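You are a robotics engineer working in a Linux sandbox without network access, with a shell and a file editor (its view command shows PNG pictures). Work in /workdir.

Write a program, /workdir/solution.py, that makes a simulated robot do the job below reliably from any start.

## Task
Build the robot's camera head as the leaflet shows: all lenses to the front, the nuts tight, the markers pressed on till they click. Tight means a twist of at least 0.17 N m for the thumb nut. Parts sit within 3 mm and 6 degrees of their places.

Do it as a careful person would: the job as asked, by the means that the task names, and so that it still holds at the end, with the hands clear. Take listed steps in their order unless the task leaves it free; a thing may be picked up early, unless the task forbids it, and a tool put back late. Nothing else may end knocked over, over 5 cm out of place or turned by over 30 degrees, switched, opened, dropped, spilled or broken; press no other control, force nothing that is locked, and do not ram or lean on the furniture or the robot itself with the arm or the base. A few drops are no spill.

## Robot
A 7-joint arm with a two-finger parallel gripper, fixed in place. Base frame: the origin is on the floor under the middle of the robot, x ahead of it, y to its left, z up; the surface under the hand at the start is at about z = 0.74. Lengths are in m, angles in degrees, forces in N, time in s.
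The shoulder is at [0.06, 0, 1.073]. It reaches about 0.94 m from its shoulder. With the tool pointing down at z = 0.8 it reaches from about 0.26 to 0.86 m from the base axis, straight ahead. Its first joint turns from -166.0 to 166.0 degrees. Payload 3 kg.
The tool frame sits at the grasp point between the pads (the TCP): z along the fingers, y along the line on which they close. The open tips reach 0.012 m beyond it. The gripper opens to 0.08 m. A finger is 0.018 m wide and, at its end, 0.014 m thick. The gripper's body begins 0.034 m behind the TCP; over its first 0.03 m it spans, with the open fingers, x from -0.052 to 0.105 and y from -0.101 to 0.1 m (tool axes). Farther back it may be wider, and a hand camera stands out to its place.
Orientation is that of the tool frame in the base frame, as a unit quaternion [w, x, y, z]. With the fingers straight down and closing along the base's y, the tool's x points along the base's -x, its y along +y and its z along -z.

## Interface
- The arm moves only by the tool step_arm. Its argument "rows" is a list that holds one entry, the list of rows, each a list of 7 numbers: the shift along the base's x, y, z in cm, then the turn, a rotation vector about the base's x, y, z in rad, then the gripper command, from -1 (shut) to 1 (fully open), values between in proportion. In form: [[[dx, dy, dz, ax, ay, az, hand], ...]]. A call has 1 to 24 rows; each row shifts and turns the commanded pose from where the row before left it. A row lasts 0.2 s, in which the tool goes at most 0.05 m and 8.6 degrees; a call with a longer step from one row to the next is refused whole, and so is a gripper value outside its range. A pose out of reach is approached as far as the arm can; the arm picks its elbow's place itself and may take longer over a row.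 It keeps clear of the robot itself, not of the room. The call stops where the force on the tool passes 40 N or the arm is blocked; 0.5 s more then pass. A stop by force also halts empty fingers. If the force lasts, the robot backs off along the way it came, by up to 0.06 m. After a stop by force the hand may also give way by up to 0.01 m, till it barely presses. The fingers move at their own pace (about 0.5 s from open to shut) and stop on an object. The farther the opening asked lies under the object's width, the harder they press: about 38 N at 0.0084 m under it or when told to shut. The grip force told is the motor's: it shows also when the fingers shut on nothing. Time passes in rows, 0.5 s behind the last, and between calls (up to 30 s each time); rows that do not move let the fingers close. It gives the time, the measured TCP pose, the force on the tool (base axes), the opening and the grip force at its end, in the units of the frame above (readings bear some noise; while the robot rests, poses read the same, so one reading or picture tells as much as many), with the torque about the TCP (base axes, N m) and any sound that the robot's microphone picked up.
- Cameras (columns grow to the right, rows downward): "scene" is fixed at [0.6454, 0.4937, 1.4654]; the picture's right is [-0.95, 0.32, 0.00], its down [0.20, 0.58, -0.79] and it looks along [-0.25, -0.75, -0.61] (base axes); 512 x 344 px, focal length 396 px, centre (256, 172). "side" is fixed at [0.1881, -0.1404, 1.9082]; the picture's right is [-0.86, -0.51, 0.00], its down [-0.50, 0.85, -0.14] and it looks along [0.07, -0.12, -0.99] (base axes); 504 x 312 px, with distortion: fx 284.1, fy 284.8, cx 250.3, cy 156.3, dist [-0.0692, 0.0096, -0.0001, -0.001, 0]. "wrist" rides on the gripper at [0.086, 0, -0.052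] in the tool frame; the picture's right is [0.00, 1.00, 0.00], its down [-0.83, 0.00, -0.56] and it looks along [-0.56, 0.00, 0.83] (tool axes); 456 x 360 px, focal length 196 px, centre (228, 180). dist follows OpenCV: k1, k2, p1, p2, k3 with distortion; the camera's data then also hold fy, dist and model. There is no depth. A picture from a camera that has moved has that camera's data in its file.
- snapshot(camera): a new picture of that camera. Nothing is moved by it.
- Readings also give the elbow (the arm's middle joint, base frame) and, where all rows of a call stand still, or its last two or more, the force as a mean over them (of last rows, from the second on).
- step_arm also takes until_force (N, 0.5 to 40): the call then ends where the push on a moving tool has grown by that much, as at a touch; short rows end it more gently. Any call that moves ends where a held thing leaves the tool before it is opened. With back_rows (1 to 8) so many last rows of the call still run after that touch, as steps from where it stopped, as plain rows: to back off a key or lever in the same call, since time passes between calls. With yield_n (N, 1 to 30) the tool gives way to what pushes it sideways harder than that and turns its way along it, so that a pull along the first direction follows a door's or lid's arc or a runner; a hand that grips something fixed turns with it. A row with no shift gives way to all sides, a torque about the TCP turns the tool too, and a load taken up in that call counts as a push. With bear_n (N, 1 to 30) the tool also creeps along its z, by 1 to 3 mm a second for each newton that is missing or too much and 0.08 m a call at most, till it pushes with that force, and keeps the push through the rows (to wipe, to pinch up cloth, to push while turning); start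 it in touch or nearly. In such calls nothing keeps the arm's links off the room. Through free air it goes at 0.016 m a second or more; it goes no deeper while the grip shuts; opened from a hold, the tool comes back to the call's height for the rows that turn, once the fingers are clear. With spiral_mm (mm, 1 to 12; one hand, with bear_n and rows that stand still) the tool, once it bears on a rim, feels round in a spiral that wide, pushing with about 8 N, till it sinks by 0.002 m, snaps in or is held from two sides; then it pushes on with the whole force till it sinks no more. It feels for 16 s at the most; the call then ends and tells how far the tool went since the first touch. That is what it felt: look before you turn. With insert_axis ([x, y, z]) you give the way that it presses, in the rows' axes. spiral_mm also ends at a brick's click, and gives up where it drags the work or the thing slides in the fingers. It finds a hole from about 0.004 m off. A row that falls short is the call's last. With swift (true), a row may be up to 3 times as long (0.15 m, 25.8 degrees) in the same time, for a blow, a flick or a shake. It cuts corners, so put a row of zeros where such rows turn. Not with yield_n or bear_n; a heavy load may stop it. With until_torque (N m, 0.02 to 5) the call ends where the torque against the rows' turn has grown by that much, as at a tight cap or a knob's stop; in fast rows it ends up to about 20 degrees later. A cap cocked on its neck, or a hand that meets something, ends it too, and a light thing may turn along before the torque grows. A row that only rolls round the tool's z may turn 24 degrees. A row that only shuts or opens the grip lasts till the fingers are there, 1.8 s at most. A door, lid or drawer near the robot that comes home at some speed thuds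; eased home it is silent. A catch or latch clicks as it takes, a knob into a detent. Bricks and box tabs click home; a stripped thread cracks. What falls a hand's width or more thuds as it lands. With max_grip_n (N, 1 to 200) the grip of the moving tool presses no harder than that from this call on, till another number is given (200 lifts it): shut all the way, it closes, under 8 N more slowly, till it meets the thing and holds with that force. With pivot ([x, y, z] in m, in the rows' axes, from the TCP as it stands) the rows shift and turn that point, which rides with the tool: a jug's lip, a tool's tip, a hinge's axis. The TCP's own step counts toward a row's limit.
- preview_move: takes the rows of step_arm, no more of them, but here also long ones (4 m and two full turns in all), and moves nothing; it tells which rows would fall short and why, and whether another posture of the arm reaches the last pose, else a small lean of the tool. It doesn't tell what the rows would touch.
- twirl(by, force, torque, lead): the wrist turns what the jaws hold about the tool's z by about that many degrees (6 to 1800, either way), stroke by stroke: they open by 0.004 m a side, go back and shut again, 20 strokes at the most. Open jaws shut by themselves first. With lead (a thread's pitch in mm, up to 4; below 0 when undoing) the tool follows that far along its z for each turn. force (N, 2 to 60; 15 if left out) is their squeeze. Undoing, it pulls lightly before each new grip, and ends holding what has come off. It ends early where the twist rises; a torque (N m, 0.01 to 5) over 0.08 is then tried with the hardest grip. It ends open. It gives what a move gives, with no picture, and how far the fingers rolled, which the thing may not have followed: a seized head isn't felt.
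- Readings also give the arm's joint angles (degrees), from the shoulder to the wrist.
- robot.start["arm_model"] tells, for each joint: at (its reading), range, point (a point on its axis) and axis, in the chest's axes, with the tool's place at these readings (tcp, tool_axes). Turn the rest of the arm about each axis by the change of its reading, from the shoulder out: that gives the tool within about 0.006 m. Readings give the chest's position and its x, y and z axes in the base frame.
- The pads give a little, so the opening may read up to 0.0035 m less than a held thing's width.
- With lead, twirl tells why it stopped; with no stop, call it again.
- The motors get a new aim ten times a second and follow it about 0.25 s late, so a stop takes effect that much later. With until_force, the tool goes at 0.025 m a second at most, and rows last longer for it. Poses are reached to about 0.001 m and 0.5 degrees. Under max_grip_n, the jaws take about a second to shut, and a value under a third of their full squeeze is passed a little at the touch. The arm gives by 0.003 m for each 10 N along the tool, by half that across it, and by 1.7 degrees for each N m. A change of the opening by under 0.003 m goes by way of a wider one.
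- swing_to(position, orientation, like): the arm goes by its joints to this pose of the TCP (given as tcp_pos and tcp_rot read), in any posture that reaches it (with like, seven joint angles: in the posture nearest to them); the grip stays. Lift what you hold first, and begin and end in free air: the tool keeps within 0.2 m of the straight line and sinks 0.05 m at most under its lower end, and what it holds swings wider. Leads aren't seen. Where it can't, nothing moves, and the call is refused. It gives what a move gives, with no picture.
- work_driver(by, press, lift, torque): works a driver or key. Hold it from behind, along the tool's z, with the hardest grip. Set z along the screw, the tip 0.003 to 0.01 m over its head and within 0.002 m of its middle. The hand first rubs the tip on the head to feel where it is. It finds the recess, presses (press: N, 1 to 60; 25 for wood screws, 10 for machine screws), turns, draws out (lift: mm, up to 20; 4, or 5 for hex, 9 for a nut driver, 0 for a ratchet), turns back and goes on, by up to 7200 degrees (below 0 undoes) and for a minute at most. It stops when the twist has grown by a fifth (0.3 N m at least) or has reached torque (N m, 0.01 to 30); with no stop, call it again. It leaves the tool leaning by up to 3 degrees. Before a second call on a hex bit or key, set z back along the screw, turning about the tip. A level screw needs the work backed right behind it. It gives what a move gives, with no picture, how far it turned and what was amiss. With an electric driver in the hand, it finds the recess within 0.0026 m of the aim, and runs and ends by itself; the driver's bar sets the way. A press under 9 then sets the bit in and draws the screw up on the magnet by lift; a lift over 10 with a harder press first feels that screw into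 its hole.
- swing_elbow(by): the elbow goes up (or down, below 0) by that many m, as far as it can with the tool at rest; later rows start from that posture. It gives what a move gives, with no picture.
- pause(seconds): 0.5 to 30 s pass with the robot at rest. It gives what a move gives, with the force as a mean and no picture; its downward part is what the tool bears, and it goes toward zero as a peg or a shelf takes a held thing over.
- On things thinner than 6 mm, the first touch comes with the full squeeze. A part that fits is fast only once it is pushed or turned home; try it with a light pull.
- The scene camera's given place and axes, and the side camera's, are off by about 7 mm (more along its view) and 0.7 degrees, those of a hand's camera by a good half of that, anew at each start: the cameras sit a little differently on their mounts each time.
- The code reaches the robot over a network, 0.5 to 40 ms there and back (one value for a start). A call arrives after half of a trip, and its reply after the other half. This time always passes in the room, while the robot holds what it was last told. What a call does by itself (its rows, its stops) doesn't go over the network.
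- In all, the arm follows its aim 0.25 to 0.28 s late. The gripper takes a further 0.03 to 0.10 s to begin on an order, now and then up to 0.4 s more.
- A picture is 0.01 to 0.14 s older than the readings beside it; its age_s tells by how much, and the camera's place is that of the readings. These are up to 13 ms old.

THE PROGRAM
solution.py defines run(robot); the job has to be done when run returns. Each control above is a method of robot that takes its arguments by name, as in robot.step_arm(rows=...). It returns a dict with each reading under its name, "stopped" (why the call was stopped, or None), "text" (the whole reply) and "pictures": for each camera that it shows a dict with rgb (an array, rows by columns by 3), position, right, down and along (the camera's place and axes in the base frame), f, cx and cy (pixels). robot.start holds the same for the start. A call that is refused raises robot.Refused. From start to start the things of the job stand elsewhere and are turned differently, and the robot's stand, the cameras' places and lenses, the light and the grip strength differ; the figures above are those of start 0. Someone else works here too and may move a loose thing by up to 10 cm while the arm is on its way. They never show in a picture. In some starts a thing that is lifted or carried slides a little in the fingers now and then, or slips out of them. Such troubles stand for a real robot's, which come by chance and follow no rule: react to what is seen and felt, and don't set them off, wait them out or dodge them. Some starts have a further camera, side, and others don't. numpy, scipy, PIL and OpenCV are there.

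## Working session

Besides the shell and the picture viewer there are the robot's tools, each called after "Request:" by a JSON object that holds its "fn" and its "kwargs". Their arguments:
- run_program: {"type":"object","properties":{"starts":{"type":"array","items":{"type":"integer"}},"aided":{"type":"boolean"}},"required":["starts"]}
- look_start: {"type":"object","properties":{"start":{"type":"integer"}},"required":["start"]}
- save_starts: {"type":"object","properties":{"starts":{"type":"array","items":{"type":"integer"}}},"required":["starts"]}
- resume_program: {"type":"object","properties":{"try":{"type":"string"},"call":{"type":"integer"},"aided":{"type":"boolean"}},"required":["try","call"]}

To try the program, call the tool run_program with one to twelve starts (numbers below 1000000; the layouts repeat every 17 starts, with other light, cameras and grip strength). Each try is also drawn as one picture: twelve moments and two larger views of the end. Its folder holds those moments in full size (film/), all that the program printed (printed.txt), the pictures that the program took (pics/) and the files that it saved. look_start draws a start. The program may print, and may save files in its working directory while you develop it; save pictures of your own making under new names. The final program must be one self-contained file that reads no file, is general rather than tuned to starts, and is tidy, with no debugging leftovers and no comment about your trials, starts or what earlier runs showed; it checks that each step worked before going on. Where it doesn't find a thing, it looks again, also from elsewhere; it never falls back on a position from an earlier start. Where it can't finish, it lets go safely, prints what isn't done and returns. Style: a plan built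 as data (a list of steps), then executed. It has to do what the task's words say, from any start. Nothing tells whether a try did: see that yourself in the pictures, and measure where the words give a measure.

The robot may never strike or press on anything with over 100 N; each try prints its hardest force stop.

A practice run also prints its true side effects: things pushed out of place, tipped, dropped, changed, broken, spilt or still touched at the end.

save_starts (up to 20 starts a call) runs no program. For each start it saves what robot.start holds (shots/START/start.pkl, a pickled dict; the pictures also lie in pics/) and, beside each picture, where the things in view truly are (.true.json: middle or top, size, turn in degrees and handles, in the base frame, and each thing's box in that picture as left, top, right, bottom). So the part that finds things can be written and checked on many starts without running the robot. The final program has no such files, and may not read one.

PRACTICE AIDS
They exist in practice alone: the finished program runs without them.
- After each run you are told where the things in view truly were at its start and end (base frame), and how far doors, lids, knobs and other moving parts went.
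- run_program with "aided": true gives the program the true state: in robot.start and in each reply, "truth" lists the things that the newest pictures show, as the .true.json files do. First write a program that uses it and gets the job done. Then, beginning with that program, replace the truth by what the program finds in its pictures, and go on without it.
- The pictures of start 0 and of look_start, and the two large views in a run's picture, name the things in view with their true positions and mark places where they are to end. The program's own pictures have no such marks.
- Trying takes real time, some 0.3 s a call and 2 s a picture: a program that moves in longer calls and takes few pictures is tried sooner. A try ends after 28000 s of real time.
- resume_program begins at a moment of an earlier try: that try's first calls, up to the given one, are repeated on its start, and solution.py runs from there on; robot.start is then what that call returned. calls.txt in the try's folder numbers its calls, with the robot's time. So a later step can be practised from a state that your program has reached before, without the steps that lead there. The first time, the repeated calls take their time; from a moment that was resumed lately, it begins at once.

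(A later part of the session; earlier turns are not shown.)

```bash
cd /workdir; cat src/h_job.py
```

```text
# ---------------------------------------------------------------- the work

SWEEPS = [((0.36, 0.62), 1.05), ((0.5, 0.3), 1.08), ((0.68, 0.42), 1.07)]
TIPS, SUNK, TIGHT = 12.0, 2.4, 0.25


class Worker:
    """Finds, takes and fits the parts."""

    def __init__(self, robot):
        self.arm = Arm(robot)
        self.bench = Bench(self.arm)
        self.bench.learn_table([View(robot.start["pictures"]["scene"])])
        self.sweeps, self.overviews, self.checked = itertools.cycle(SWEEPS), [], []
        self.held = self.bias = None

    def done(self):
        """The names of the steps whose work still stands."""
        return self.checked + [name for thing in self.bench.things for name in thing.steps]

    # ---- getting about

    def boxes(self):
        """The hand and what it holds."""
        boxes = hand_boxes(max(self.arm.width, self.arm.opening))
        if self.held:
            corners = apply(self.held.local, self.held.kind.model.corners) / MM
            boxes = np.vstack([boxes, [np.c_[corners.min(0), corners.max(0)]]])
        return boxes

    def glide(self, goal):
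        """Goes straight to a pose near the work, feeling for anything in the way."""
        if not self.arm.move(goal, until_force=8):
            raise Mishap("the hand met something on its way")

    def travel(self, goal):
        """Goes to a pose: straight if that is short and clear, else up, over everything and down."""
        arm, room, boxes = self.arm, self.bench.room(), self.boxes()
        need = min(room.gap(arm.pose, boxes), room.gap(goal, boxes)) - 2
        near = np.linalg.norm((goal - arm.pose)[:2, 3]) < 40 * MM and apart(goal, arm.pose)[1] < 12
        if not (near and all(room.gap(pose, boxes) >= need for pose in straight(arm.pose, goal, 10 * MM))):
            way = plan_way(arm.pose, goal, boxes, room, self.bench.tallest() + 16 * MM)
            if way is None:
                raise Mishap("there is no clear way")
            top, swings = way
            if apart(arm.pose, top)[0] > 2 and not arm.move(top, 15 * MM):
                raise Mishap("the hand was stopped as it rose")
            if not all(arm.swing(pose, joints) for pose, joints in swings):
                raise Mishap("the arm could not swing there")
        if max(apart(arm.pose, goal)) > 2:
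            self.glide(goal)

    def stand_clear(self):
        bearing = np.clip(azimuth(self.arm.pose[:3, 3]), -100, 100)
        self.travel(tool_pose(polar(0.42, bearing, 1.06), bearing))

    def view_of(self, point, bearing, tilt, distance):
        """Goes where the camera sees the point well and takes a picture."""
        vantage = plan_vantage(point, bearing, tilt, distance, self.boxes(), self.bench.room())
        if vantage is None:
            raise Mishap("there is no place to look from")
        self.travel(vantage)
        return self.bench.look()

    def sweep(self):
        """Pictures of the table from high arcs round the robot, other ones each time."""
        arm, bench, views = self.arm, self.bench, []
        if arm.pose[2, 3] < 1.02:
            self.stand_clear()
        rings, z = next(self.sweeps)
        for ring in rings:
            inside = [a for a in range(-160, 161, 2) if bench.inside_table(polar(max(ring, 0.6), a, 0)) > 0.13] or [-30, 30]
            bearings = np.linspace(inside[0], inside[-1], 2 + (inside[-1] - inside[0]) // 22)
            here = azimuth(arm.pose[:3, 3])
            for bearing in bearings[::1 if abs(here - bearings[0]) < abs(here - bearings[-1]) else -1]:
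                pose = tool_pose(polar(ring, bearing, z), bearing, -15)
                joints = posture(pose)[0]
                if joints is not None and arm.swing(pose, joints):
                    views.append(bench.look())
        bench.learn_table(views)
        return views

    # ---- getting to know the table

    def find_base(self, step):
        """Finds the base and uses it to learn the camera's exact place and the table's height."""
        bench, far = self.bench, self.sweep()
        bench.learn_colours(far)
        bench.things = []
        if bench.take_stock([LEAFLET, BASE], bench.balanced(far), 0.15):
            raise Mishap("the base or the leaflet is not to be seen")
        base, = bench.all(BASE)
        near = [self.view_of(base.middle, azimuth(base.middle) + aside, tilt, 200)
                for aside, tilt in ((-60, 48), (0, -8), (60, 22), (120, 48), (180, 22), (240, -8))]
        if not (bench.calibrate(base, near, far) and bench.calibrate(base, near, far, self.feel_deck(base) - DECK * MM)):
            raise Mishap("the views of the base do not agree")
        bench.things, self.overviews = [base], bench.balanced(far + near)
        self.checked.append(step.name)

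    def feel_deck(self, base):
        """The height of the base's deck, as the fingertips feel it."""
        arm = self.arm
        arm.grip(4)
        above = plumb(apply(base.pose, np.array([0, 25, DECK + TIPS + 8]) * MM), 4, self.bench.room())
        self.travel(above)
        missed = arm.follow([shifted(above, -z * MM * UP) for z in range(1, 17)], until_force=2)
        height = arm.pose[2, 3] - TIPS * MM
        arm.move(shifted(above, 20 * MM * UP))
        if missed:
            raise Mishap("the base is not where it seemed to be")
        return height

    def find_parts(self, step):
        """Takes stock of all that the plan needs. A further try has new views and also looks for parts that lie askew."""
        bench, views, self.overviews = self.bench, self.overviews, []
        parts = [other.kind for other in PLAN if other.action == "fit" and other.kind is not TOP_PLATE]
        missing = bench.take_stock([LEAFLET, BASE, TRAY, PLATE_ON_STAND, *parts], views or self.sweep(), tumbled=not views)
        if missing:
            raise Mishap("not found: " + ", ".join(kind.name for kind in missing))
        both, = bench.all(PLATE_ON_STAND)
        bench.things.remove(both)
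        bench.things += [Thing(STAND, both.pose), Thing(TOP_PLATE, both.pose @ at(z=RAILS))]
        self.checked.append(step.name)

    def examine(self, thing):
        """Looks at a part from its sides till it is clear how it lies and which side is its front."""
        bench, views = self.bench, []
        front = heading(spot_under(thing.kind, thing.pose)) + 90
        front += 180 * (abs(wrap(front - azimuth(thing.middle))) > 90)
        for aside in (-45, 45, 135, -135) if thing.tumbled else (0, 180, 90, -90):
            tilt = 40 if thing.tumbled or thing.kind is SENSOR else 15
            views.append(self.view_of(thing.middle, front + aside, tilt, 110 + 600 * thing.kind.model.radius))
            if not thing.tumbled and not bench.follow(thing, views[-1]):
                views = views[-1:]
            best, *others = bench.ways(thing, views, ASKEW if thing.tumbled else FLAT)
            thing.shift(best.pose)
            if len(views) > thing.tumbled and all(best.evidence > other.evidence + CLEAR_LEAD for other in others):
                break
        thing.examined = best.quality > SURE
        thing.lost = not thing.examined
        if thing.lost:
            raise Mishap(f"the {thing.kind.name} can't be made out")

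    def seek(self, thing):
        """Looks for a lost thing round the place where it was, then all over the table."""
        bench, last = self.bench, thing.pose
        middle, refuted = np.r_[thing.middle[:2], bench.table], []
        for half in (0.16, 0.3, 0.9):
            if half < 0.5:
                views = [self.view_of(middle, azimuth(middle) + aside, 15, 150 + 700 * half) for aside in (-100, 0, 100)]
            else:
                views = self.sweep()
            for sighting in bench.find(thing, views, middle, half)[:4]:
                if sighting.quality > 0.6 * SURE and all(apart(sighting.pose, pose)[0] > 30 for pose in refuted):
                    thing.shift(sighting.pose)
                    thing.lost = False
                    with contextlib.suppress(Mishap):
                        return self.examine(thing)
                    thing.shift(last)
                    thing.lost = True
                    refuted.append(sighting.pose)
            thing.tumbled |= not thing.kind.big
        raise Mishap(f"the {thing.kind.name} is nowhere to be seen")

    # ---- taking and setting down

    def fetch(self, kind, seat):
        """Takes a part in a grasp that suits the seat. Returns the pose, of all like ones, in which it is to go there."""
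        bench = self.bench

        def effort(thing):
            return -1 if thing.tumbled else plan_direct(kind, thing.pose, seat, bench.room(thing)).cost

        thing = min((thing for thing in bench.all(kind) if not thing.seated), key=effort)
        for _ in range(6):
            if not thing.examined and (thing.tumbled or len(kind.lookalikes) > 1):
                self.examine(thing)
            route = plan_next(kind, thing.pose, seat, bench.room(thing), bench.free_spots(thing))
            if route.cost == np.inf:
                thing.examined = False
                raise Mishap(f"there is no way to grip the {kind.name}")
            if self.pick(thing, route):
                if route.final:
                    return route.place.pose
                self.set_down(route.place.pose)
        raise Mishap(f"the {kind.name} does not come to lie as it should")

    def pick(self, thing, route):
        """Grips and lifts the thing, unless a last look shows that something has moved."""
        arm, bench = self.arm, self.bench
        thing.put(route.pick.pose)
        grasp, line = inverse(thing.pose) @ route.pick.tool, way_out(thing.pose)
        arm.opening = route.pick.opening
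        self.travel(shifted(route.pick.tool, HOVER * MM * line))
        if abs(arm.width - arm.opening) > 2:
            arm.grip(arm.opening)
        view = bench.look()
        if not bench.follow(thing, view) or bench.notice(view, thing):
            return False
        thing.examined = False
        self.glide(shifted(thing.pose @ grasp, 25 * MM * line))
        self.glide(thing.pose @ grasp)
        arm.grip(0)
        if not route.grasp.width - 5 < arm.width < (route.grasp.width + 3 if route.final else route.pick.opening - 4):
            raise Mishap(f"the fingers missed the {thing.kind.name}")
        view = bench.look()
        guesses = [thing.pose] + [arm.pose @ inverse(route.grasp.tool)] * (not route.final)
        standing = max((bench.match(thing.kind, guess, [view], thing) for guess in guesses), key=lambda way: way.quality).pose
        self.held = thing
        thing.put(standing, arm)
        self.bias = inverse(self.in_hand(view, standing).pose) @ standing
        arm.move(shifted(arm.pose, HOVER * MM * line), 10 * MM)
        return True

    def in_hand(self, view, guess):
        return self.bench.match(self.held.kind, guess, [view], self.held, slack(3, 0.5, 3, 0.5, 6, 1), axes=self.arm.pose[:3, :3])

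    def check_hold(self, view):
        """Finds out how the held part sits in the fingers now. Tells whether it has stayed put."""
        thing, tool = self.held, self.arm.pose
        best = self.in_hand(view, thing.pose)
        if best.quality < 0.7:
            slides = [at(x, 0, z) @ turn("y", tip) for x in (0, -6, 6) for z in (0, 5, 10) for tip in (0, -14, 14)]
            slid = max((self.in_hand(view, tool @ slide @ thing.local) for slide in slides), key=lambda way: way.quality)
            best = slid if slid.quality > best.quality + 0.15 else best
        if within(thing.kind, best.pose @ self.bias, thing.pose, 1.8, 4):
            return True
        thing.put(best.pose @ self.bias, self.arm)
        return False

    def lower(self, goal, force, beyond=3.0):
        """Lowers the held part till it bears on something. Tells how many mm it stays above the goal."""
        tool = goal @ inverse(self.held.local)
        heights = np.arange(self.arm.pose[2, 3] - tool[2, 3] - 2.2 * MM, -beyond * MM, -2.2 * MM)
        self.arm.aim = self.arm.pose
        self.arm.follow([shifted(tool, z * UP) for z in [*heights, -beyond * MM]], until_force=force)
        return self.short_of(goal)

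    def short_of(self, goal):
        return (self.held.pose - goal)[2, 3] / MM

    def let_go(self, pose, host=None):
        """Opens the fingers and draws them back from the part, which is then taken to have this pose."""
        thing, self.held = self.held, None
        line = way_out(thing.pose)
        thing.put(pose, host)
        self.arm.grip(self.arm.width + 1 + RELEASE)
        self.arm.move(shifted(self.arm.aim, HOVER * MM * line), 6 * MM)

    def set_down(self, goal):
        """Puts the held part on the table."""
        kind, tool = self.held.kind, goal @ inverse(self.held.local)
        self.travel(shifted(tool, 30 * MM * UP))
        self.check_hold(self.bench.look())
        goal = on_floor(kind, tool @ self.held.local, self.bench.table)
        if self.lower(goal, 3) > 12:
            raise Mishap(f"something lies where the {kind.name} was to be put down")
        self.let_go(settled(kind, goal, self.bench.table))

    def put_aside(self):
        """Puts the held part on a free spot as it is, to be taken anew."""
        thing, room = self.held, self.bench.room()
        for spot, yaw in itertools.product(self.bench.free_spots(thing), (0, 180, 90, -90)):
            turned = turn("z", azimuth(spot) + yaw - heading(self.arm.pose)) @ frame(rotation=thing.pose[:3, :3])
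            goal = on_floor(thing.kind, shifted(turned, spot), self.bench.table)
            tool = shifted(goal @ inverse(thing.local), 10 * MM * UP)
            if posture(tool)[1] + crowding(tool, UP, self.arm.width + RELEASE, room) < np.inf:
                return self.set_down(goal)
        raise Mishap(f"there is no place to put the {thing.kind.name} down")

    # ---- the ways to fit a part

    def set_in(self, goal):
        for _ in range(2):
            if self.lower(goal, 4) < SUNK:
                return True
            self.arm.bear(8, spiral_mm=4)
        return self.short_of(goal) < SUNK

    def tip_in(self, goal):
        """Stands the part on its front edge and draws that up to the rim, so that the back can sink in."""
        if not self.set_in(goal):
            return False
        arm, forward = self.arm, unit(-goal[:3, 1] * [1, 1, 0])
        arm.move(shifted(arm.pose, 1.8 * MM * UP))
        arm.follow([shifted(arm.aim, k * 0.5 * MM * forward) for k in range(1, 14)], until_force=2)
        return self.lower(shifted(self.held.pose, -self.short_of(goal) * MM * UP), 4) < SUNK

    def press_on(self, goal):
        arm = self.arm
        arm.sounds = []
        if self.lower(goal, 3) > 4:
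            arm.bear(5, spiral_mm=3)
        for force in (12, 20, 28):
            if "snap" not in arm.sounds and self.short_of(goal) < 4:
                arm.bear(force)
        return "snap" in arm.sounds

    def line_up(self, step, host, seat):
        """Brings the held part just over its seat on the host."""
        def entry():
            return shifted(host.pose @ seat, (step.entry + 4) * MM * UP) @ inverse(self.held.local)

        for _ in range(4):
            self.travel(shifted(entry(), 20 * MM * way_out(host.pose @ seat)) @ at(y=step.aside))
            view = self.bench.look()
            if not self.check_hold(view):
                tool = host.pose @ seat @ inverse(self.held.local)
                if posture(tool)[1] + crowding(tool, UP, self.arm.width, self.bench.room()) == np.inf:
                    raise Mishap(f"the {step.kind.name} has slid too far in the fingers")
            elif self.bench.follow(host, view):
                break
        if step.aside:
            self.arm.move(shifted(entry(), 20 * MM * UP))
        self.glide(entry())

    # ---- the steps of the plan

    def fit(self, step):
        bench = self.bench
        host, = bench.all(step.host)
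        seat = inverse(host.pose) @ self.fetch(step.kind, host.pose @ step.seat @ step.tilt)
        thing = self.held
        for _ in range(3):
            self.line_up(step, host, seat)
            if getattr(self, step.way)(host.pose @ seat):
                break
            self.arm.move(shifted(self.arm.pose, (step.entry + 5) * MM * UP), 5 * MM)
        else:
            raise Mishap(f"the {step.kind.name} would not go in")
        thing.steps, thing.tumbled = [step.name], False
        self.let_go(host.pose @ seat @ inverse(step.tilt), host.root)
        view = bench.look()
        bench.follow(host, view)
        seen = bench.match(thing.kind, thing.pose, [view], thing)
        if seen.quality < 0.45 or not within(thing.kind, seen.pose, thing.pose, 1.6, 3):
            self.check_seats([thing], host)

    def tighten(self, step):
        """Runs a nut down its stud till it has twice withstood the twist."""
        arm, bench = self.arm, self.bench
        host, = bench.all(step.host)
        nut = min(bench.all(NUT), key=lambda nut: apart(nut.pose, host.pose @ step.seat)[0])

        def grasp_point():
            return apply(host.pose @ step.seat, (8.5 + TIPS) * MM * UP)

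        arm.opening = 34
        self.travel(shifted(plumb(grasp_point(), arm.opening, bench.room(nut)), 25 * MM * UP))
        bench.follow(host, bench.look())
        stops = 0
        for _ in range(12):
            self.glide(tool_pose(grasp_point(), heading(arm.pose @ DOWN)))
            stops += "torque" in str(arm.call("twirl", by=540, force=15, torque=TIGHT, lead=1.0)["stopped"])
            arm.opening = arm.width
            if stops == 2:
                break
        arm.move(shifted(arm.pose, HOVER * MM * UP), 6 * MM)
        if stops < 2:
            raise Mishap("the thumb nut does not get tight")
        nut.put(host.pose @ step.seat, host.root)
        nut.steps.append(step.name)

    def check_seats(self, things, host):
        """Looks at fitted parts from three sides. One that is not in its place counts as loose again."""
        bench, middle = self.bench, np.mean([thing.middle for thing in things], axis=0)
        distance = 190 if len(things) > 1 else 110 + 600 * things[0].kind.model.radius
        views = [self.view_of(middle, heading(host.pose) + 90 + aside, 40, distance) for aside in (-45, 45, 180)]
        bench.follow(host, views[-1])
        host.shift(bench.match(host.kind, host.pose, views, host).pose)
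        for thing in things:
            best = bench.ways(thing, views, ASKEW)[0]
            if best.quality < SURE or not within(thing.kind, best.pose, thing.pose, 2.7, 5.5):
                thing.come_loose(best.pose)
                raise Mishap(f"the {thing.kind.name} does not sit in its place")

    def inspect(self, step):
        bench = self.bench
        self.check_seats([thing for kind in step.kind for thing in bench.all(kind)], *bench.all(step.host))
        self.checked.append(step.name)

    def withdraw(self, step):
        self.stand_clear()
        self.checked.append(step.name)

    # ---- after a mishap

    def free_hand(self):
        """Backs off and leaves the hand empty."""
        arm, thing = self.arm, self.held
        if thing and arm.empty:
            self.held = None
            thing.come_loose(on_floor(thing.kind, thing.pose, self.bench.table), lost=True)
        if arm.opening == 0 and not self.held:
            arm.grip(arm.width + 1 + RELEASE)
        if arm.pose[2, 3] < self.bench.tallest() + 30 * MM:
            arm.move(shifted(arm.pose, 25 * MM * UP), 5 * MM, until_force=20)
        if self.held:
            self.put_aside()

    def recover(self):
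        self.free_hand()
        for thing in self.bench.things:
            if thing.lost:
                self.seek(thing)


# ---------------------------------------------------------------- the plan

Step = namedtuple("Step", "name action kind host seat entry way tilt aside",
                  defaults=(None, None, None, 0.0, "set_in", np.eye(4), 0))
RIM, PIN, THREAD = 4.7, 10.0, 6.0
PATIENCE = 6
CORNERS = list(zip(("front left", "back left", "front right", "back right"), STUDS))
STUD_END = STUD_TOP - DECK - SPACER_HEIGHT
PLAN = [
    Step("find the base", "find_base"),
    Step("find the parts", "find_parts"),
    Step("left blue camera", "fit", BLUE_CAMERA, BASE, at(-62, -16, DECK), RIM),
    Step("orange camera", "fit", ORANGE_CAMERA, BASE, at(0, -16, DECK), RIM),
    Step("right blue camera", "fit", BLUE_CAMERA, BASE, at(62, -16, DECK), RIM),
    Step("circuit board", "fit", BOARD, BASE, at(0, 28, DECK), PIN),
    *[Step(f"{name} spacer", "fit", SPACER, BASE, at(x, y, DECK), STUD_TOP - DECK) for name, (x, y) in CORNERS],
    Step("check the lower deck", "inspect", (BLUE_CAMERA, ORANGE_CAMERA, BOARD, SPACER), BASE),
    Step("top plate", "fit", TOP_PLATE, BASE, at(z=DECK + SPACER_HEIGHT), STUD_END, aside=70),
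    *[step for name, (x, y) in CORNERS for step in (
        Step(f"{name} thumb nut", "fit", NUT, TOP_PLATE, at(x, y, PLATE + THREAD), STUD_END - PLATE - THREAD),
        Step(f"tighten the {name} thumb nut", "tighten", NUT, TOP_PLATE, at(x, y, PLATE)))],
    Step("left short marker", "fit", SHORT_MARKER, TOP_PLATE, at(-18, 18, PLATE), PIN, "press_on"),
    Step("right short marker", "fit", SHORT_MARKER, TOP_PLATE, at(54, 18, PLATE), PIN, "press_on"),
    Step("left long marker", "fit", LONG_MARKER, TOP_PLATE, at(-54, 18, PLATE), PIN, "press_on"),
    Step("right long marker", "fit", LONG_MARKER, TOP_PLATE, at(18, 18, PLATE), PIN, "press_on"),
    # The sensor goes in tipped forward on its front edge, so that the hand passes the long markers.
    Step("depth sensor", "fit", SENSOR, TOP_PLATE, at(0, -11, PLATE), RIM, "tip_in", at(y=-9.5) @ turn("x", 18) @ at(y=12)),
    Step("left lamp", "fit", LAMP, TOP_PLATE, at(-84, 0, PLATE), RIM),
    Step("right lamp", "fit", LAMP, TOP_PLATE, at(84, 0, PLATE), RIM),
    Step("check the upper deck", "inspect", (SHORT_MARKER, LONG_MARKER, SENSOR, LAMP), TOP_PLATE),
    Step("take the hand away", "withdraw"),
]


def run(robot):
    worker, setbacks, troubled = Worker(robot), Counter(), False

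    def open_steps():
        return [step for step in PLAN if step.name not in worker.done()]

    while open_steps() and max(setbacks.values(), default=0) < PATIENCE:
        step = open_steps()[0]
        try:
            if troubled:
                worker.recover()
            getattr(worker, step.action)(step)
            troubled = False
            print("done:", step.name)
        except Exception as mishap:
            troubled = True
            setbacks[step.name] += 1
            print(f"setback at {step.name}: {mishap}")
    if open_steps():
        for last_act in (worker.free_hand, worker.free_hand, worker.stand_clear):
                last_act()
        print("NOT DONE:", ", ".join(step.name for step in open_steps()))
```

```bash
cd /workdir; cat src/a_geometry.py src/b_parts.py
```

```text
import contextlib
import functools
import itertools
import re
from collections import Counter, namedtuple

import cv2
import numpy as np
from scipy.spatial import ConvexHull, cKDTree
from scipy.spatial.transform import Rotation

MM = 0.001
UP = np.array([0.0, 0.0, 1.0])


class Mishap(Exception):
    """Something did not go as planned."""


# ---------------------------------------------------------------- frames

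def frame(position=(0, 0, 0), rotation=np.eye(3)):
    pose = np.eye(4)
    pose[:3, :3], pose[:3, 3] = rotation, position
    return pose


def turn(axis, degrees):
    """The frame that is turned about its x, y or z axis."""
    c, s = np.cos(np.radians(degrees)), np.sin(np.radians(degrees))
    i, j = {"x": (1, 2), "y": (2, 0), "z": (0, 1)}[axis]
    pose = np.eye(4)
    pose[i, i], pose[i, j], pose[j, i], pose[j, j] = c, -s, s, c
    return pose


def at(x=0.0, y=0.0, z=0.0):
    """The frame that is shifted by so many mm."""
    return frame(np.array([x, y, z]) * MM)


def twist(six):
    """The frame that is shifted by the first three numbers and turned by the last three."""
    return frame(six[:3], cv2.Rodrigues(np.array(six[3:], float))[0])


def inverse(pose):
    return frame(-pose[:3, :3].T @ pose[:3, 3], pose[:3, :3].T)


def apply(pose, points):
    return points @ pose[:3, :3].T + pose[:3, 3]


def shifted(pose, by):
    return frame(pose[:3, 3] + by, pose[:3, :3])


def rotation_between(a, b):
    """The rotation vector, in base axes, that turns frame a into frame b."""
    return Rotation.from_matrix(b[:3, :3] @ a[:3, :3].T).as_rotvec()


def unit(v):
    return v / np.maximum(np.linalg.norm(v, axis=-1, keepdims=True), 1e-12)


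def angle_between(a, b):
    return np.degrees(np.arccos(np.clip(unit(a) @ unit(b), -1, 1)))


def distance_to_line(point, a, b):
    """The distance from the point to the stretch between a and b."""
    share = np.clip((point - a) @ (b - a) / ((b - a) @ (b - a)), 0, 1)
    return np.linalg.norm(a + share * (b - a) - point)


def heading(pose):
    return np.degrees(np.arctan2(pose[1, 0], pose[0, 0]))


def wrap(degrees):
    return (degrees + 180) % 360 - 180


# ---------------------------------------------------------------- shapes

Solid = namedtuple("Solid", "points paint traced")


def box(x, y, z, paint, bevel=0.0, traced=True):
    """A box over the given ranges in mm, its edges rounded by the bevel."""
    low, high = np.array([x, y, z], float).T
    signs = np.array(list(itertools.product((-1, 1), repeat=3)))
    core = (low + high) / 2 + signs * ((high - low) / 2 - bevel)
    outward = unit(np.array(list(itertools.product((0, 1), repeat=3))[1:], float))
    points = core[:, None] + bevel * signs[:, None] * outward
    return Solid(np.unique(points.reshape(-1, 3), axis=0) * MM, paint, traced)


def lathe(profile, paint, where=np.eye(4), sides=20, traced=True):
    """A solid of revolution from (radius, height) pairs in mm."""
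    a = np.arange(sides) * 2 * np.pi / sides
    mean = 2 / (1 + np.cos(np.pi / sides))
    points = [(mean * r * np.cos(t), mean * r * np.sin(t), z) for r, z in profile for t in a]
    return Solid(apply(where, np.array(points) * MM), paint, traced)


def rod(radius, z, paint, where=np.eye(4), sides=20, traced=True):
    return lathe([(radius, z[0]), (radius, z[1])], paint, where, sides, traced)


def ball(radius, z, paint, where=np.eye(4)):
    a = np.radians(np.arange(-81, 82, 18))
    return lathe(list(zip(1.006 * radius * np.cos(a), z + 1.006 * radius * np.sin(a))), paint, where)


def prism(outline, z, paint, traced=True):
    return Solid(np.array([(x, y, h) for x, y in outline for h in z]) * MM, paint, traced)


def moved(solids, pose):
    return [solid._replace(points=apply(pose, solid.points)) for solid in solids]


def skin(solids, pitch):
    """Points all over the solids, about a pitch apart."""
    patches = []
    for solid in solids:
        for a, b, c in solid.points[ConvexHull(solid.points).simplices]:
            n = int(np.ceil(np.linalg.norm([a - b, b - c, c - a], axis=1).max() / pitch))
            i, j = np.triu_indices(n + 1)
            patches.append(a + np.outer(j, b - a) / n + np.outer(i, c - b) / n)
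    points = np.vstack([solid.points for solid in solids] + patches)
    return points[np.unique((points / pitch).round(), axis=0, return_index=True)[1]]


class Model:
    """A thing made of painted convex solids."""

    def __init__(self, solids, spacing=1.5 * MM):
        self.solids = solids
        planes, self.first, edges = [], [], []
        for index, solid in enumerate(solids):
            hull = ConvexHull(solid.points)
            self.first.append(sum(map(len, planes)))
            planes.append(np.unique(hull.equations.round(7) + 0.0, axis=0))
            if solid.traced:
                edges += self._edges(hull, index, spacing)
        self.planes = np.vstack(planes)
        self.paints = np.array([PAINT[s.paint] for s in solids])
        self.corners = np.vstack([s.points for s in solids])
        self.middle = (self.corners.min(0) + self.corners.max(0)) / 2
        self.radius = np.linalg.norm(self.corners - self.middle, axis=1).max()
        self.edges = np.array(edges).reshape(-1, 14)

    @staticmethod
    def _edges(hull, index, spacing):
        """Rows of point, direction, the normals of both faces, length and solid."""
        rows = []
        for face, (corners, neighbours) in enumerate(zip(hull.simplices, hull.neighbors)):
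            for k, other in enumerate(neighbours):
                n, m = hull.equations[face, :3], hull.equations[other, :3]
                if other > face and n @ m < 0.99999:
                    a, b = hull.points[np.delete(corners, k)]
                    length = np.linalg.norm(b - a)
                    count = max(1, round(length / spacing))
                    rows += [(*(a + (b - a) * (i + 0.5) / count), *((b - a) / length), *n, *m,
                              length / count, index) for i in range(count)]
        return rows

    def cast(self, origin, rays):
        """How far each ray runs till it meets the model, and the solid that it meets."""
        reach, which = np.full(len(rays), np.inf), np.zeros(len(rays), int)
        offset = self.middle - origin
        near = np.flatnonzero(offset @ offset - (rays @ offset) ** 2 < self.radius ** 2)
        if len(near):
            slope = (self.planes[:, :3] @ rays[near].T).astype(np.float32)
            slope[slope == 0] = 1e-12
            run = (-(self.planes[:, :3] @ origin + self.planes[:, 3])).astype(np.float32)[:, None] / slope
            enter = np.maximum.reduceat(np.where(slope < 0, run, -np.inf), self.first)
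            leave = np.minimum.reduceat(np.where(slope > 0, run, np.inf), self.first)
            enter[(enter > leave) | (enter < 0)] = np.inf
            reach[near], which[near] = enter.min(0), enter.argmin(0)
        return reach, which

    def contains(self, points, depth):
        """Which of the points lie at least so deep in a solid."""
        outside = self.planes[:, :3] @ points.T + self.planes[:, 3:]
        return (np.maximum.reduceat(outside, self.first) < -depth).any(0)

    def outline(self, eye):
        """The edge samples that bound a solid as seen from the eye, with the way out of it."""
        sight = eye - self.edges[:, :3]
        a, b = (sight * self.edges[:, 6:9]).sum(1), (sight * self.edges[:, 9:12]).sum(1)
        rows = self.edges[a * b < 0]
        outward = unit(np.cross(rows[:, 3:6], eye - rows[:, :3]))
        outward *= np.sign((outward * (rows[:, 6:9] + rows[:, 9:12])).sum(1))[:, None]
        return rows[:, :3], rows[:, 3:6], outward, rows[:, 12], rows[:, 13].astype(int)


# ---------------------------------------------------------------- the parts
# Sizes in mm. Each part's origin lies under the middle of its body, and its front faces -y.

COLOURS = {
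    "table": (108, 128, 111), "metal": (175, 175, 172), "white": (220, 220, 212), "ball": (165, 165, 165),
    "dark": (42, 42, 42), "foot": (64, 64, 65), "steel": (92, 93, 90), "teal": (42, 84, 90),
    "blue": (56, 85, 150), "orange": (205, 110, 56), "red": (115, 42, 30), "yellow": (165, 136, 44),
    "brass": (148, 112, 38), "bore": (48, 20, 12), "green": (58, 102, 70), "hand": (140, 142, 142),
}
PAINT = {name: index for index, name in enumerate(COLOURS)}
FORWARD = turn("x", 90)
STUDS = [(-108, -32), (-108, 32), (108, -32), (108, 32)]
TRAY_PINS = [(x, y) for x in (-69, -23, 23, 69) for y in (-24, 24)]
DECK, STUD_TOP, SPACER_HEIGHT, PLATE, RAILS, TRAY_TOP = 46.0, 105.0, 42.0, 6.0, 20.0, 8.0


def pocket(x, y, width, depth, floor, paint):
    """Four low walls round a place of the given inner size."""
    a, b, wall, z = width / 2, depth / 2, 2.3, (floor, floor + 4.8)
    return [box((x - a - wall, x + a + wall), (y + s * b, y + s * (b + wall))[::s], z, paint) for s in (-1, 1)] + \
           [box((x + s * a, x + s * (a + wall))[::s], (y - b - wall, y + b + wall), z, paint) for s in (-1, 1)]


def sheet(outline, z, paint):
    """A flat piece whose top catches the light while its sides stay dim."""
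    return [prism(outline, (z[1] - 0.3, z[1]), paint), prism(outline, (z[0], z[1] - 0.3), "steel", traced=False)]


def rectangle(a, b):
    return [(-a, -b), (a, -b), (a, b), (-a, b)]


def hole(radius, x, y, z, paint):
    return rod(radius, (z - 0.1, z + 0.02), paint, at(x, y), 16)


def base_solids():
    solids = sheet(rectangle(119.6, 44.55), (DECK - 6, DECK), "metal")
    solids += [rod(73.65, (0, 14.9), "foot", sides=40), rod(25, (14.9, DECK - 6), "foot", traced=False),
               box((-94.7, 94.7), (-47.85, -44.55), (29.2, DECK - 0.1), "teal")]
    for x, width in ((-62, 32.2), (0, 38.2), (62, 32.2)):
        solids += pocket(x, -16, width, 36.2, DECK, "dark")
    solids += [rod(3, (DECK, STUD_TOP - 2), "steel", at(x, y), 12, traced=False) for x, y in STUDS]
    return solids + [rod(2.5, (DECK, DECK + 10), "steel", at(x, 28), 12, traced=False) for x in (-47, 47)]


def top_plate_solids():
    solids = sheet(rectangle(90, 27), (0, PLATE), "metal")
    for s in (-1, 1):
        end = [(s * x, k * y) for x, y in ((78, 27), (94, 44), (120, 44)) for k in (-1, 1)]
        solids += sheet(end, (0, PLATE), "metal") + pocket(s * 84, 0, 23.7, 23.7, PLATE, "dark")
    solids += pocket(0, -11, 111.7, 25.7, PLATE, "teal")
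    return solids + [rod(3, (PLATE, PLATE + 10), "steel", at(x, 18), 12, traced=False) for x in (-54, -18, 18, 54)]


def stand_solids():
    rails = [box((x - 5, x + 5), (-41, 41), (4, RAILS), "metal", traced=False) for x in (-60, 60)]
    return rails + [box((-72, 72), (-45, 45), (0, 4), "metal", traced=False)]


def tray_solids():
    pins = [rod(3, (TRAY_TOP, TRAY_TOP + 10), "steel", at(x, y), 12, traced=False) for x, y in TRAY_PINS]
    return sheet(rectangle(91.5, 44.3), (0, TRAY_TOP), "white") + pins


def leaflet_solids():
    prop = [(x, y, z) for x in (-210, 210) for y, z in ((10, 0), (170, 0), (140, 235))]
    face = moved([box((-210, 210), (0, 297), (-2, 0), "white")], turn("x", 60))
    return face + [Solid(np.array(prop) * MM, "steel", False)]


def board_solids():
    chips = [box((x - 6.7, x + 6.7), (-6.7, 6.7), (3, 6), "dark") for x in (-29.4, 29.4)]
    holes = [hole(3, x, 0, 3, "table") for x in (-47, 47)]
    heat_sink = sheet(rectangle(16, 11), (3, 22), "metal")
    return [box((-54.8, 54.8), (-12.7, 12.7), (0, 3), "green")] + heat_sink + chips + holes


def blue_camera_solids():
    axis = at(z=18.3) @ FORWARD
    lens = [rod(9, (16.9, 22), "dark", axis), rod(10.6, (22, 38.8), "dark", axis)]
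    return [box((-14.85, 14.85), (-16.9, 16.9), (0, 32.3), "blue", 2)] + lens


def orange_camera_solids():
    return [box((-17.85, 17.85), (-16.7, 16.7), (0, 34.3), "orange", 2.5), rod(11, (16.7, 24.6), "dark", at(z=19) @ FORWARD)]


def lamp_solids():
    return [box((-11, 11), (-11, 11), (0, 30.2), "yellow", 2), rod(9.1, (11, 14), "metal", at(z=18.9) @ FORWARD)]


def spacer_solids():
    return [rod(7.3, (0, SPACER_HEIGHT), "red"), rod(3.4, (-0.02, SPACER_HEIGHT + 0.02), "bore", sides=16)]


def nut_solids():
    return [rod(12.3, (5.7, 15.1), "brass"), rod(7, (0, 5.7), "brass"), rod(3, (-0.02, 15.12), "bore", sides=16)]


def sensor_solids():
    lenses = [rod(r, (11.8, 11.9), "dark", at(x, 0, 15.3) @ FORWARD) for x, r in ((-36.5, 5.1), (8.2, 3.4), (36.5, 5.1))]
    window = box((-51, 51), (-11.8, -11.7), (8, 23), "steel", traced=False)
    return [box((-54.7, 54.7), (-11.7, 11.7), (0, 26.6), "dark", 3), window] + lenses


def marker_solids(height):
    return [rod(7.3, (0, 17.2), "dark"), rod(2.8, (17.2, height - 8), "dark", sides=12), ball(9.5, height, "ball")]


@functools.cache
def hand_in_view(opening):
    """The fingers and the palm's edge as the hand's camera sees them, in tool axes."""
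    half = opening / 2
    sections = [(9, 0, 14, 12), (9, 0, 17, -6), (10.5, 4, 26, -28), (10.5, 4, 26, -36)]
    fingers = [Solid(np.array([(k * x, s * (half + y), z) for x, *ys, z in sections for k in (-1, 1) for y in ys]) * MM,
                     "hand", False) for s in (-1, 1)]
    return Model(fingers + [box((-21, 21), (-100, 100), (-50, -35), "hand", traced=False)])


# A grip closes along an axis through a middle. That middle lies at one of the spots on the pads: (x, z) in tool axes.
Grip = namedtuple("Grip", "middle axis width spots cost")
PAD_CORNERS = [(-4, 7), (4, 7), (-6, 9), (6, 9)]


def deep(*depths):
    return [(0, depth) for depth in depths]


class Kind:
    """A sort of thing: its shape and how it may be gripped.

    After a turn by the period it is the same; after a turn by alike only a close look tells the difference."""

    def __init__(self, name, solids, grips=(), period=360, alike=360, reversible=False, ledge=None, pitch=3.0):
        self.name, self.grips, self.period, self.ledge = name, grips, period, ledge
        self.model = Model(solids, pitch / 2 * MM)
        self.skin = skin(solids, pitch * MM)
        self.body = (solids[0].points.min(0) + solids[0].points.max(0)) / 2
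        self.round, self.big = period < 90, self.model.radius > 0.08
        ends = [np.eye(4)] + [frame(2 * self.body) @ turn("x", 180)] * reversible
        self.turns = np.array([end @ turn("z", angle) for end in ends for angle in range(0, 360, period)])
        self.lookalikes = [turn("z", angle) for angle in range(0, 360, alike)]

    def turned_like(self, pose, other):
        """The same thing in the same place, its axes as near as they can be to those of another pose."""
        pose = max(pose @ self.turns, key=lambda same: (same * other)[:3, :3].sum())
        between = inverse(pose) @ other
        spin = np.degrees(np.arctan2(between[1, 0] - between[0, 1], between[0, 0] + between[1, 1]))
        return pose @ turn("z", spin * self.round)


ROUND = 15
BASE = Kind("base", base_solids(), alike=180, ledge=DECK)
STAND = Kind("stand", stand_solids(), period=180, ledge=RAILS)
PLATE_ON_STAND = Kind("top plate", moved(top_plate_solids(), at(z=RAILS)) + stand_solids(), alike=180)
TRAY = Kind("tray", tray_solids(), period=180, ledge=TRAY_TOP)
LEAFLET = Kind("leaflet", leaflet_solids(), pitch=10.0)
BLUE_CAMERA = Kind("blue camera", blue_camera_solids(), [
    Grip((0, -3, 23), "x", 30, deep(5, 2), 0), Grip((0, -11, 18), "y", 56, deep(7, 3), 4),
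    Grip((0, -3, 16), "z", 32, deep(10, 6), 0), Grip((0, 0, 12), "x", 30, deep(10, 6), 4)])
ORANGE_CAMERA = Kind("orange camera", orange_camera_solids(), [
    Grip((0, 0, 25), "x", 36, deep(4, 1), 0), Grip((0, -4, 19), "y", 42, deep(7, 3), 4),
    Grip((0, 0, 17), "z", 34, deep(10, 6), 0), Grip((0, 0, 13), "x", 36, deep(10, 6), 4)], alike=90)
LAMP = Kind("lamp", lamp_solids(), [
    Grip((0, 0, 22), "x", 22, deep(5, 2, 8), 0), Grip((0, -1.5, 21), "y", 25, deep(5, 2, 8), 1),
    Grip((0, 0, 15), "z", 30, deep(8, 5), 0), Grip((0, 0, 10), "x", 22, deep(5, 8), 4)], alike=90)
BOARD = Kind("circuit board", board_solids(), [
    Grip((0, 0, 16), "x", 32, deep(8, 6), 0), Grip((0, 0, 16), "y", 22, deep(6, 8), 1),
    Grip((0, 0, 18.5), "x", 32, deep(8) + PAD_CORNERS, 4), Grip((0, 0, 11), "z", 22, deep(8), 4)], period=180)
SPACER = Kind("spacer", spacer_solids(), [
    Grip((0, 0, 33), "x", 15, deep(3) + PAD_CORNERS, 0), Grip((0, 0, 21), "x", 15, deep(6, 9), 2)],
    period=ROUND, reversible=True)
TOP_PLATE = Kind("top plate", top_plate_solids(), [
    Grip((x, 0, 3), "y", 54, deep(5, 10.5), abs(x) / 6) for x in (0, -20, 20, -40, 40)], alike=180, ledge=PLATE)
NUT = Kind("thumb nut", nut_solids(), [
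    Grip((0, 0, 10), "x", 24, deep(8.5) + PAD_CORNERS, 0), Grip((0, 0, 8.5), "x", 24, PAD_CORNERS, 2),
    Grip((0, 0, 7.5), "z", 15, deep(6), 2)], period=ROUND)
SHORT_MARKER, LONG_MARKER = (
    Kind(name, marker_solids(height), [Grip((0, 0, height), "x", 19, deep(3, 6) + PAD_CORNERS[:2], 0)], period=ROUND)
    for name, height in (("short marker", 36.3), ("long marker", 62.4)))
SENSOR = Kind("depth sensor", sensor_solids(), [
    Grip((x, 0, 24), "y", 24, deep(6), abs(x) / 10) for x in (2, 6, 30, 34, -38, -42)] + [
    Grip((x, 0, 13.3), axis, width, deep(5, 8), 8) for x in (-38, 0, 38) for axis, width in (("y", 24), ("z", 27))], alike=180)
```

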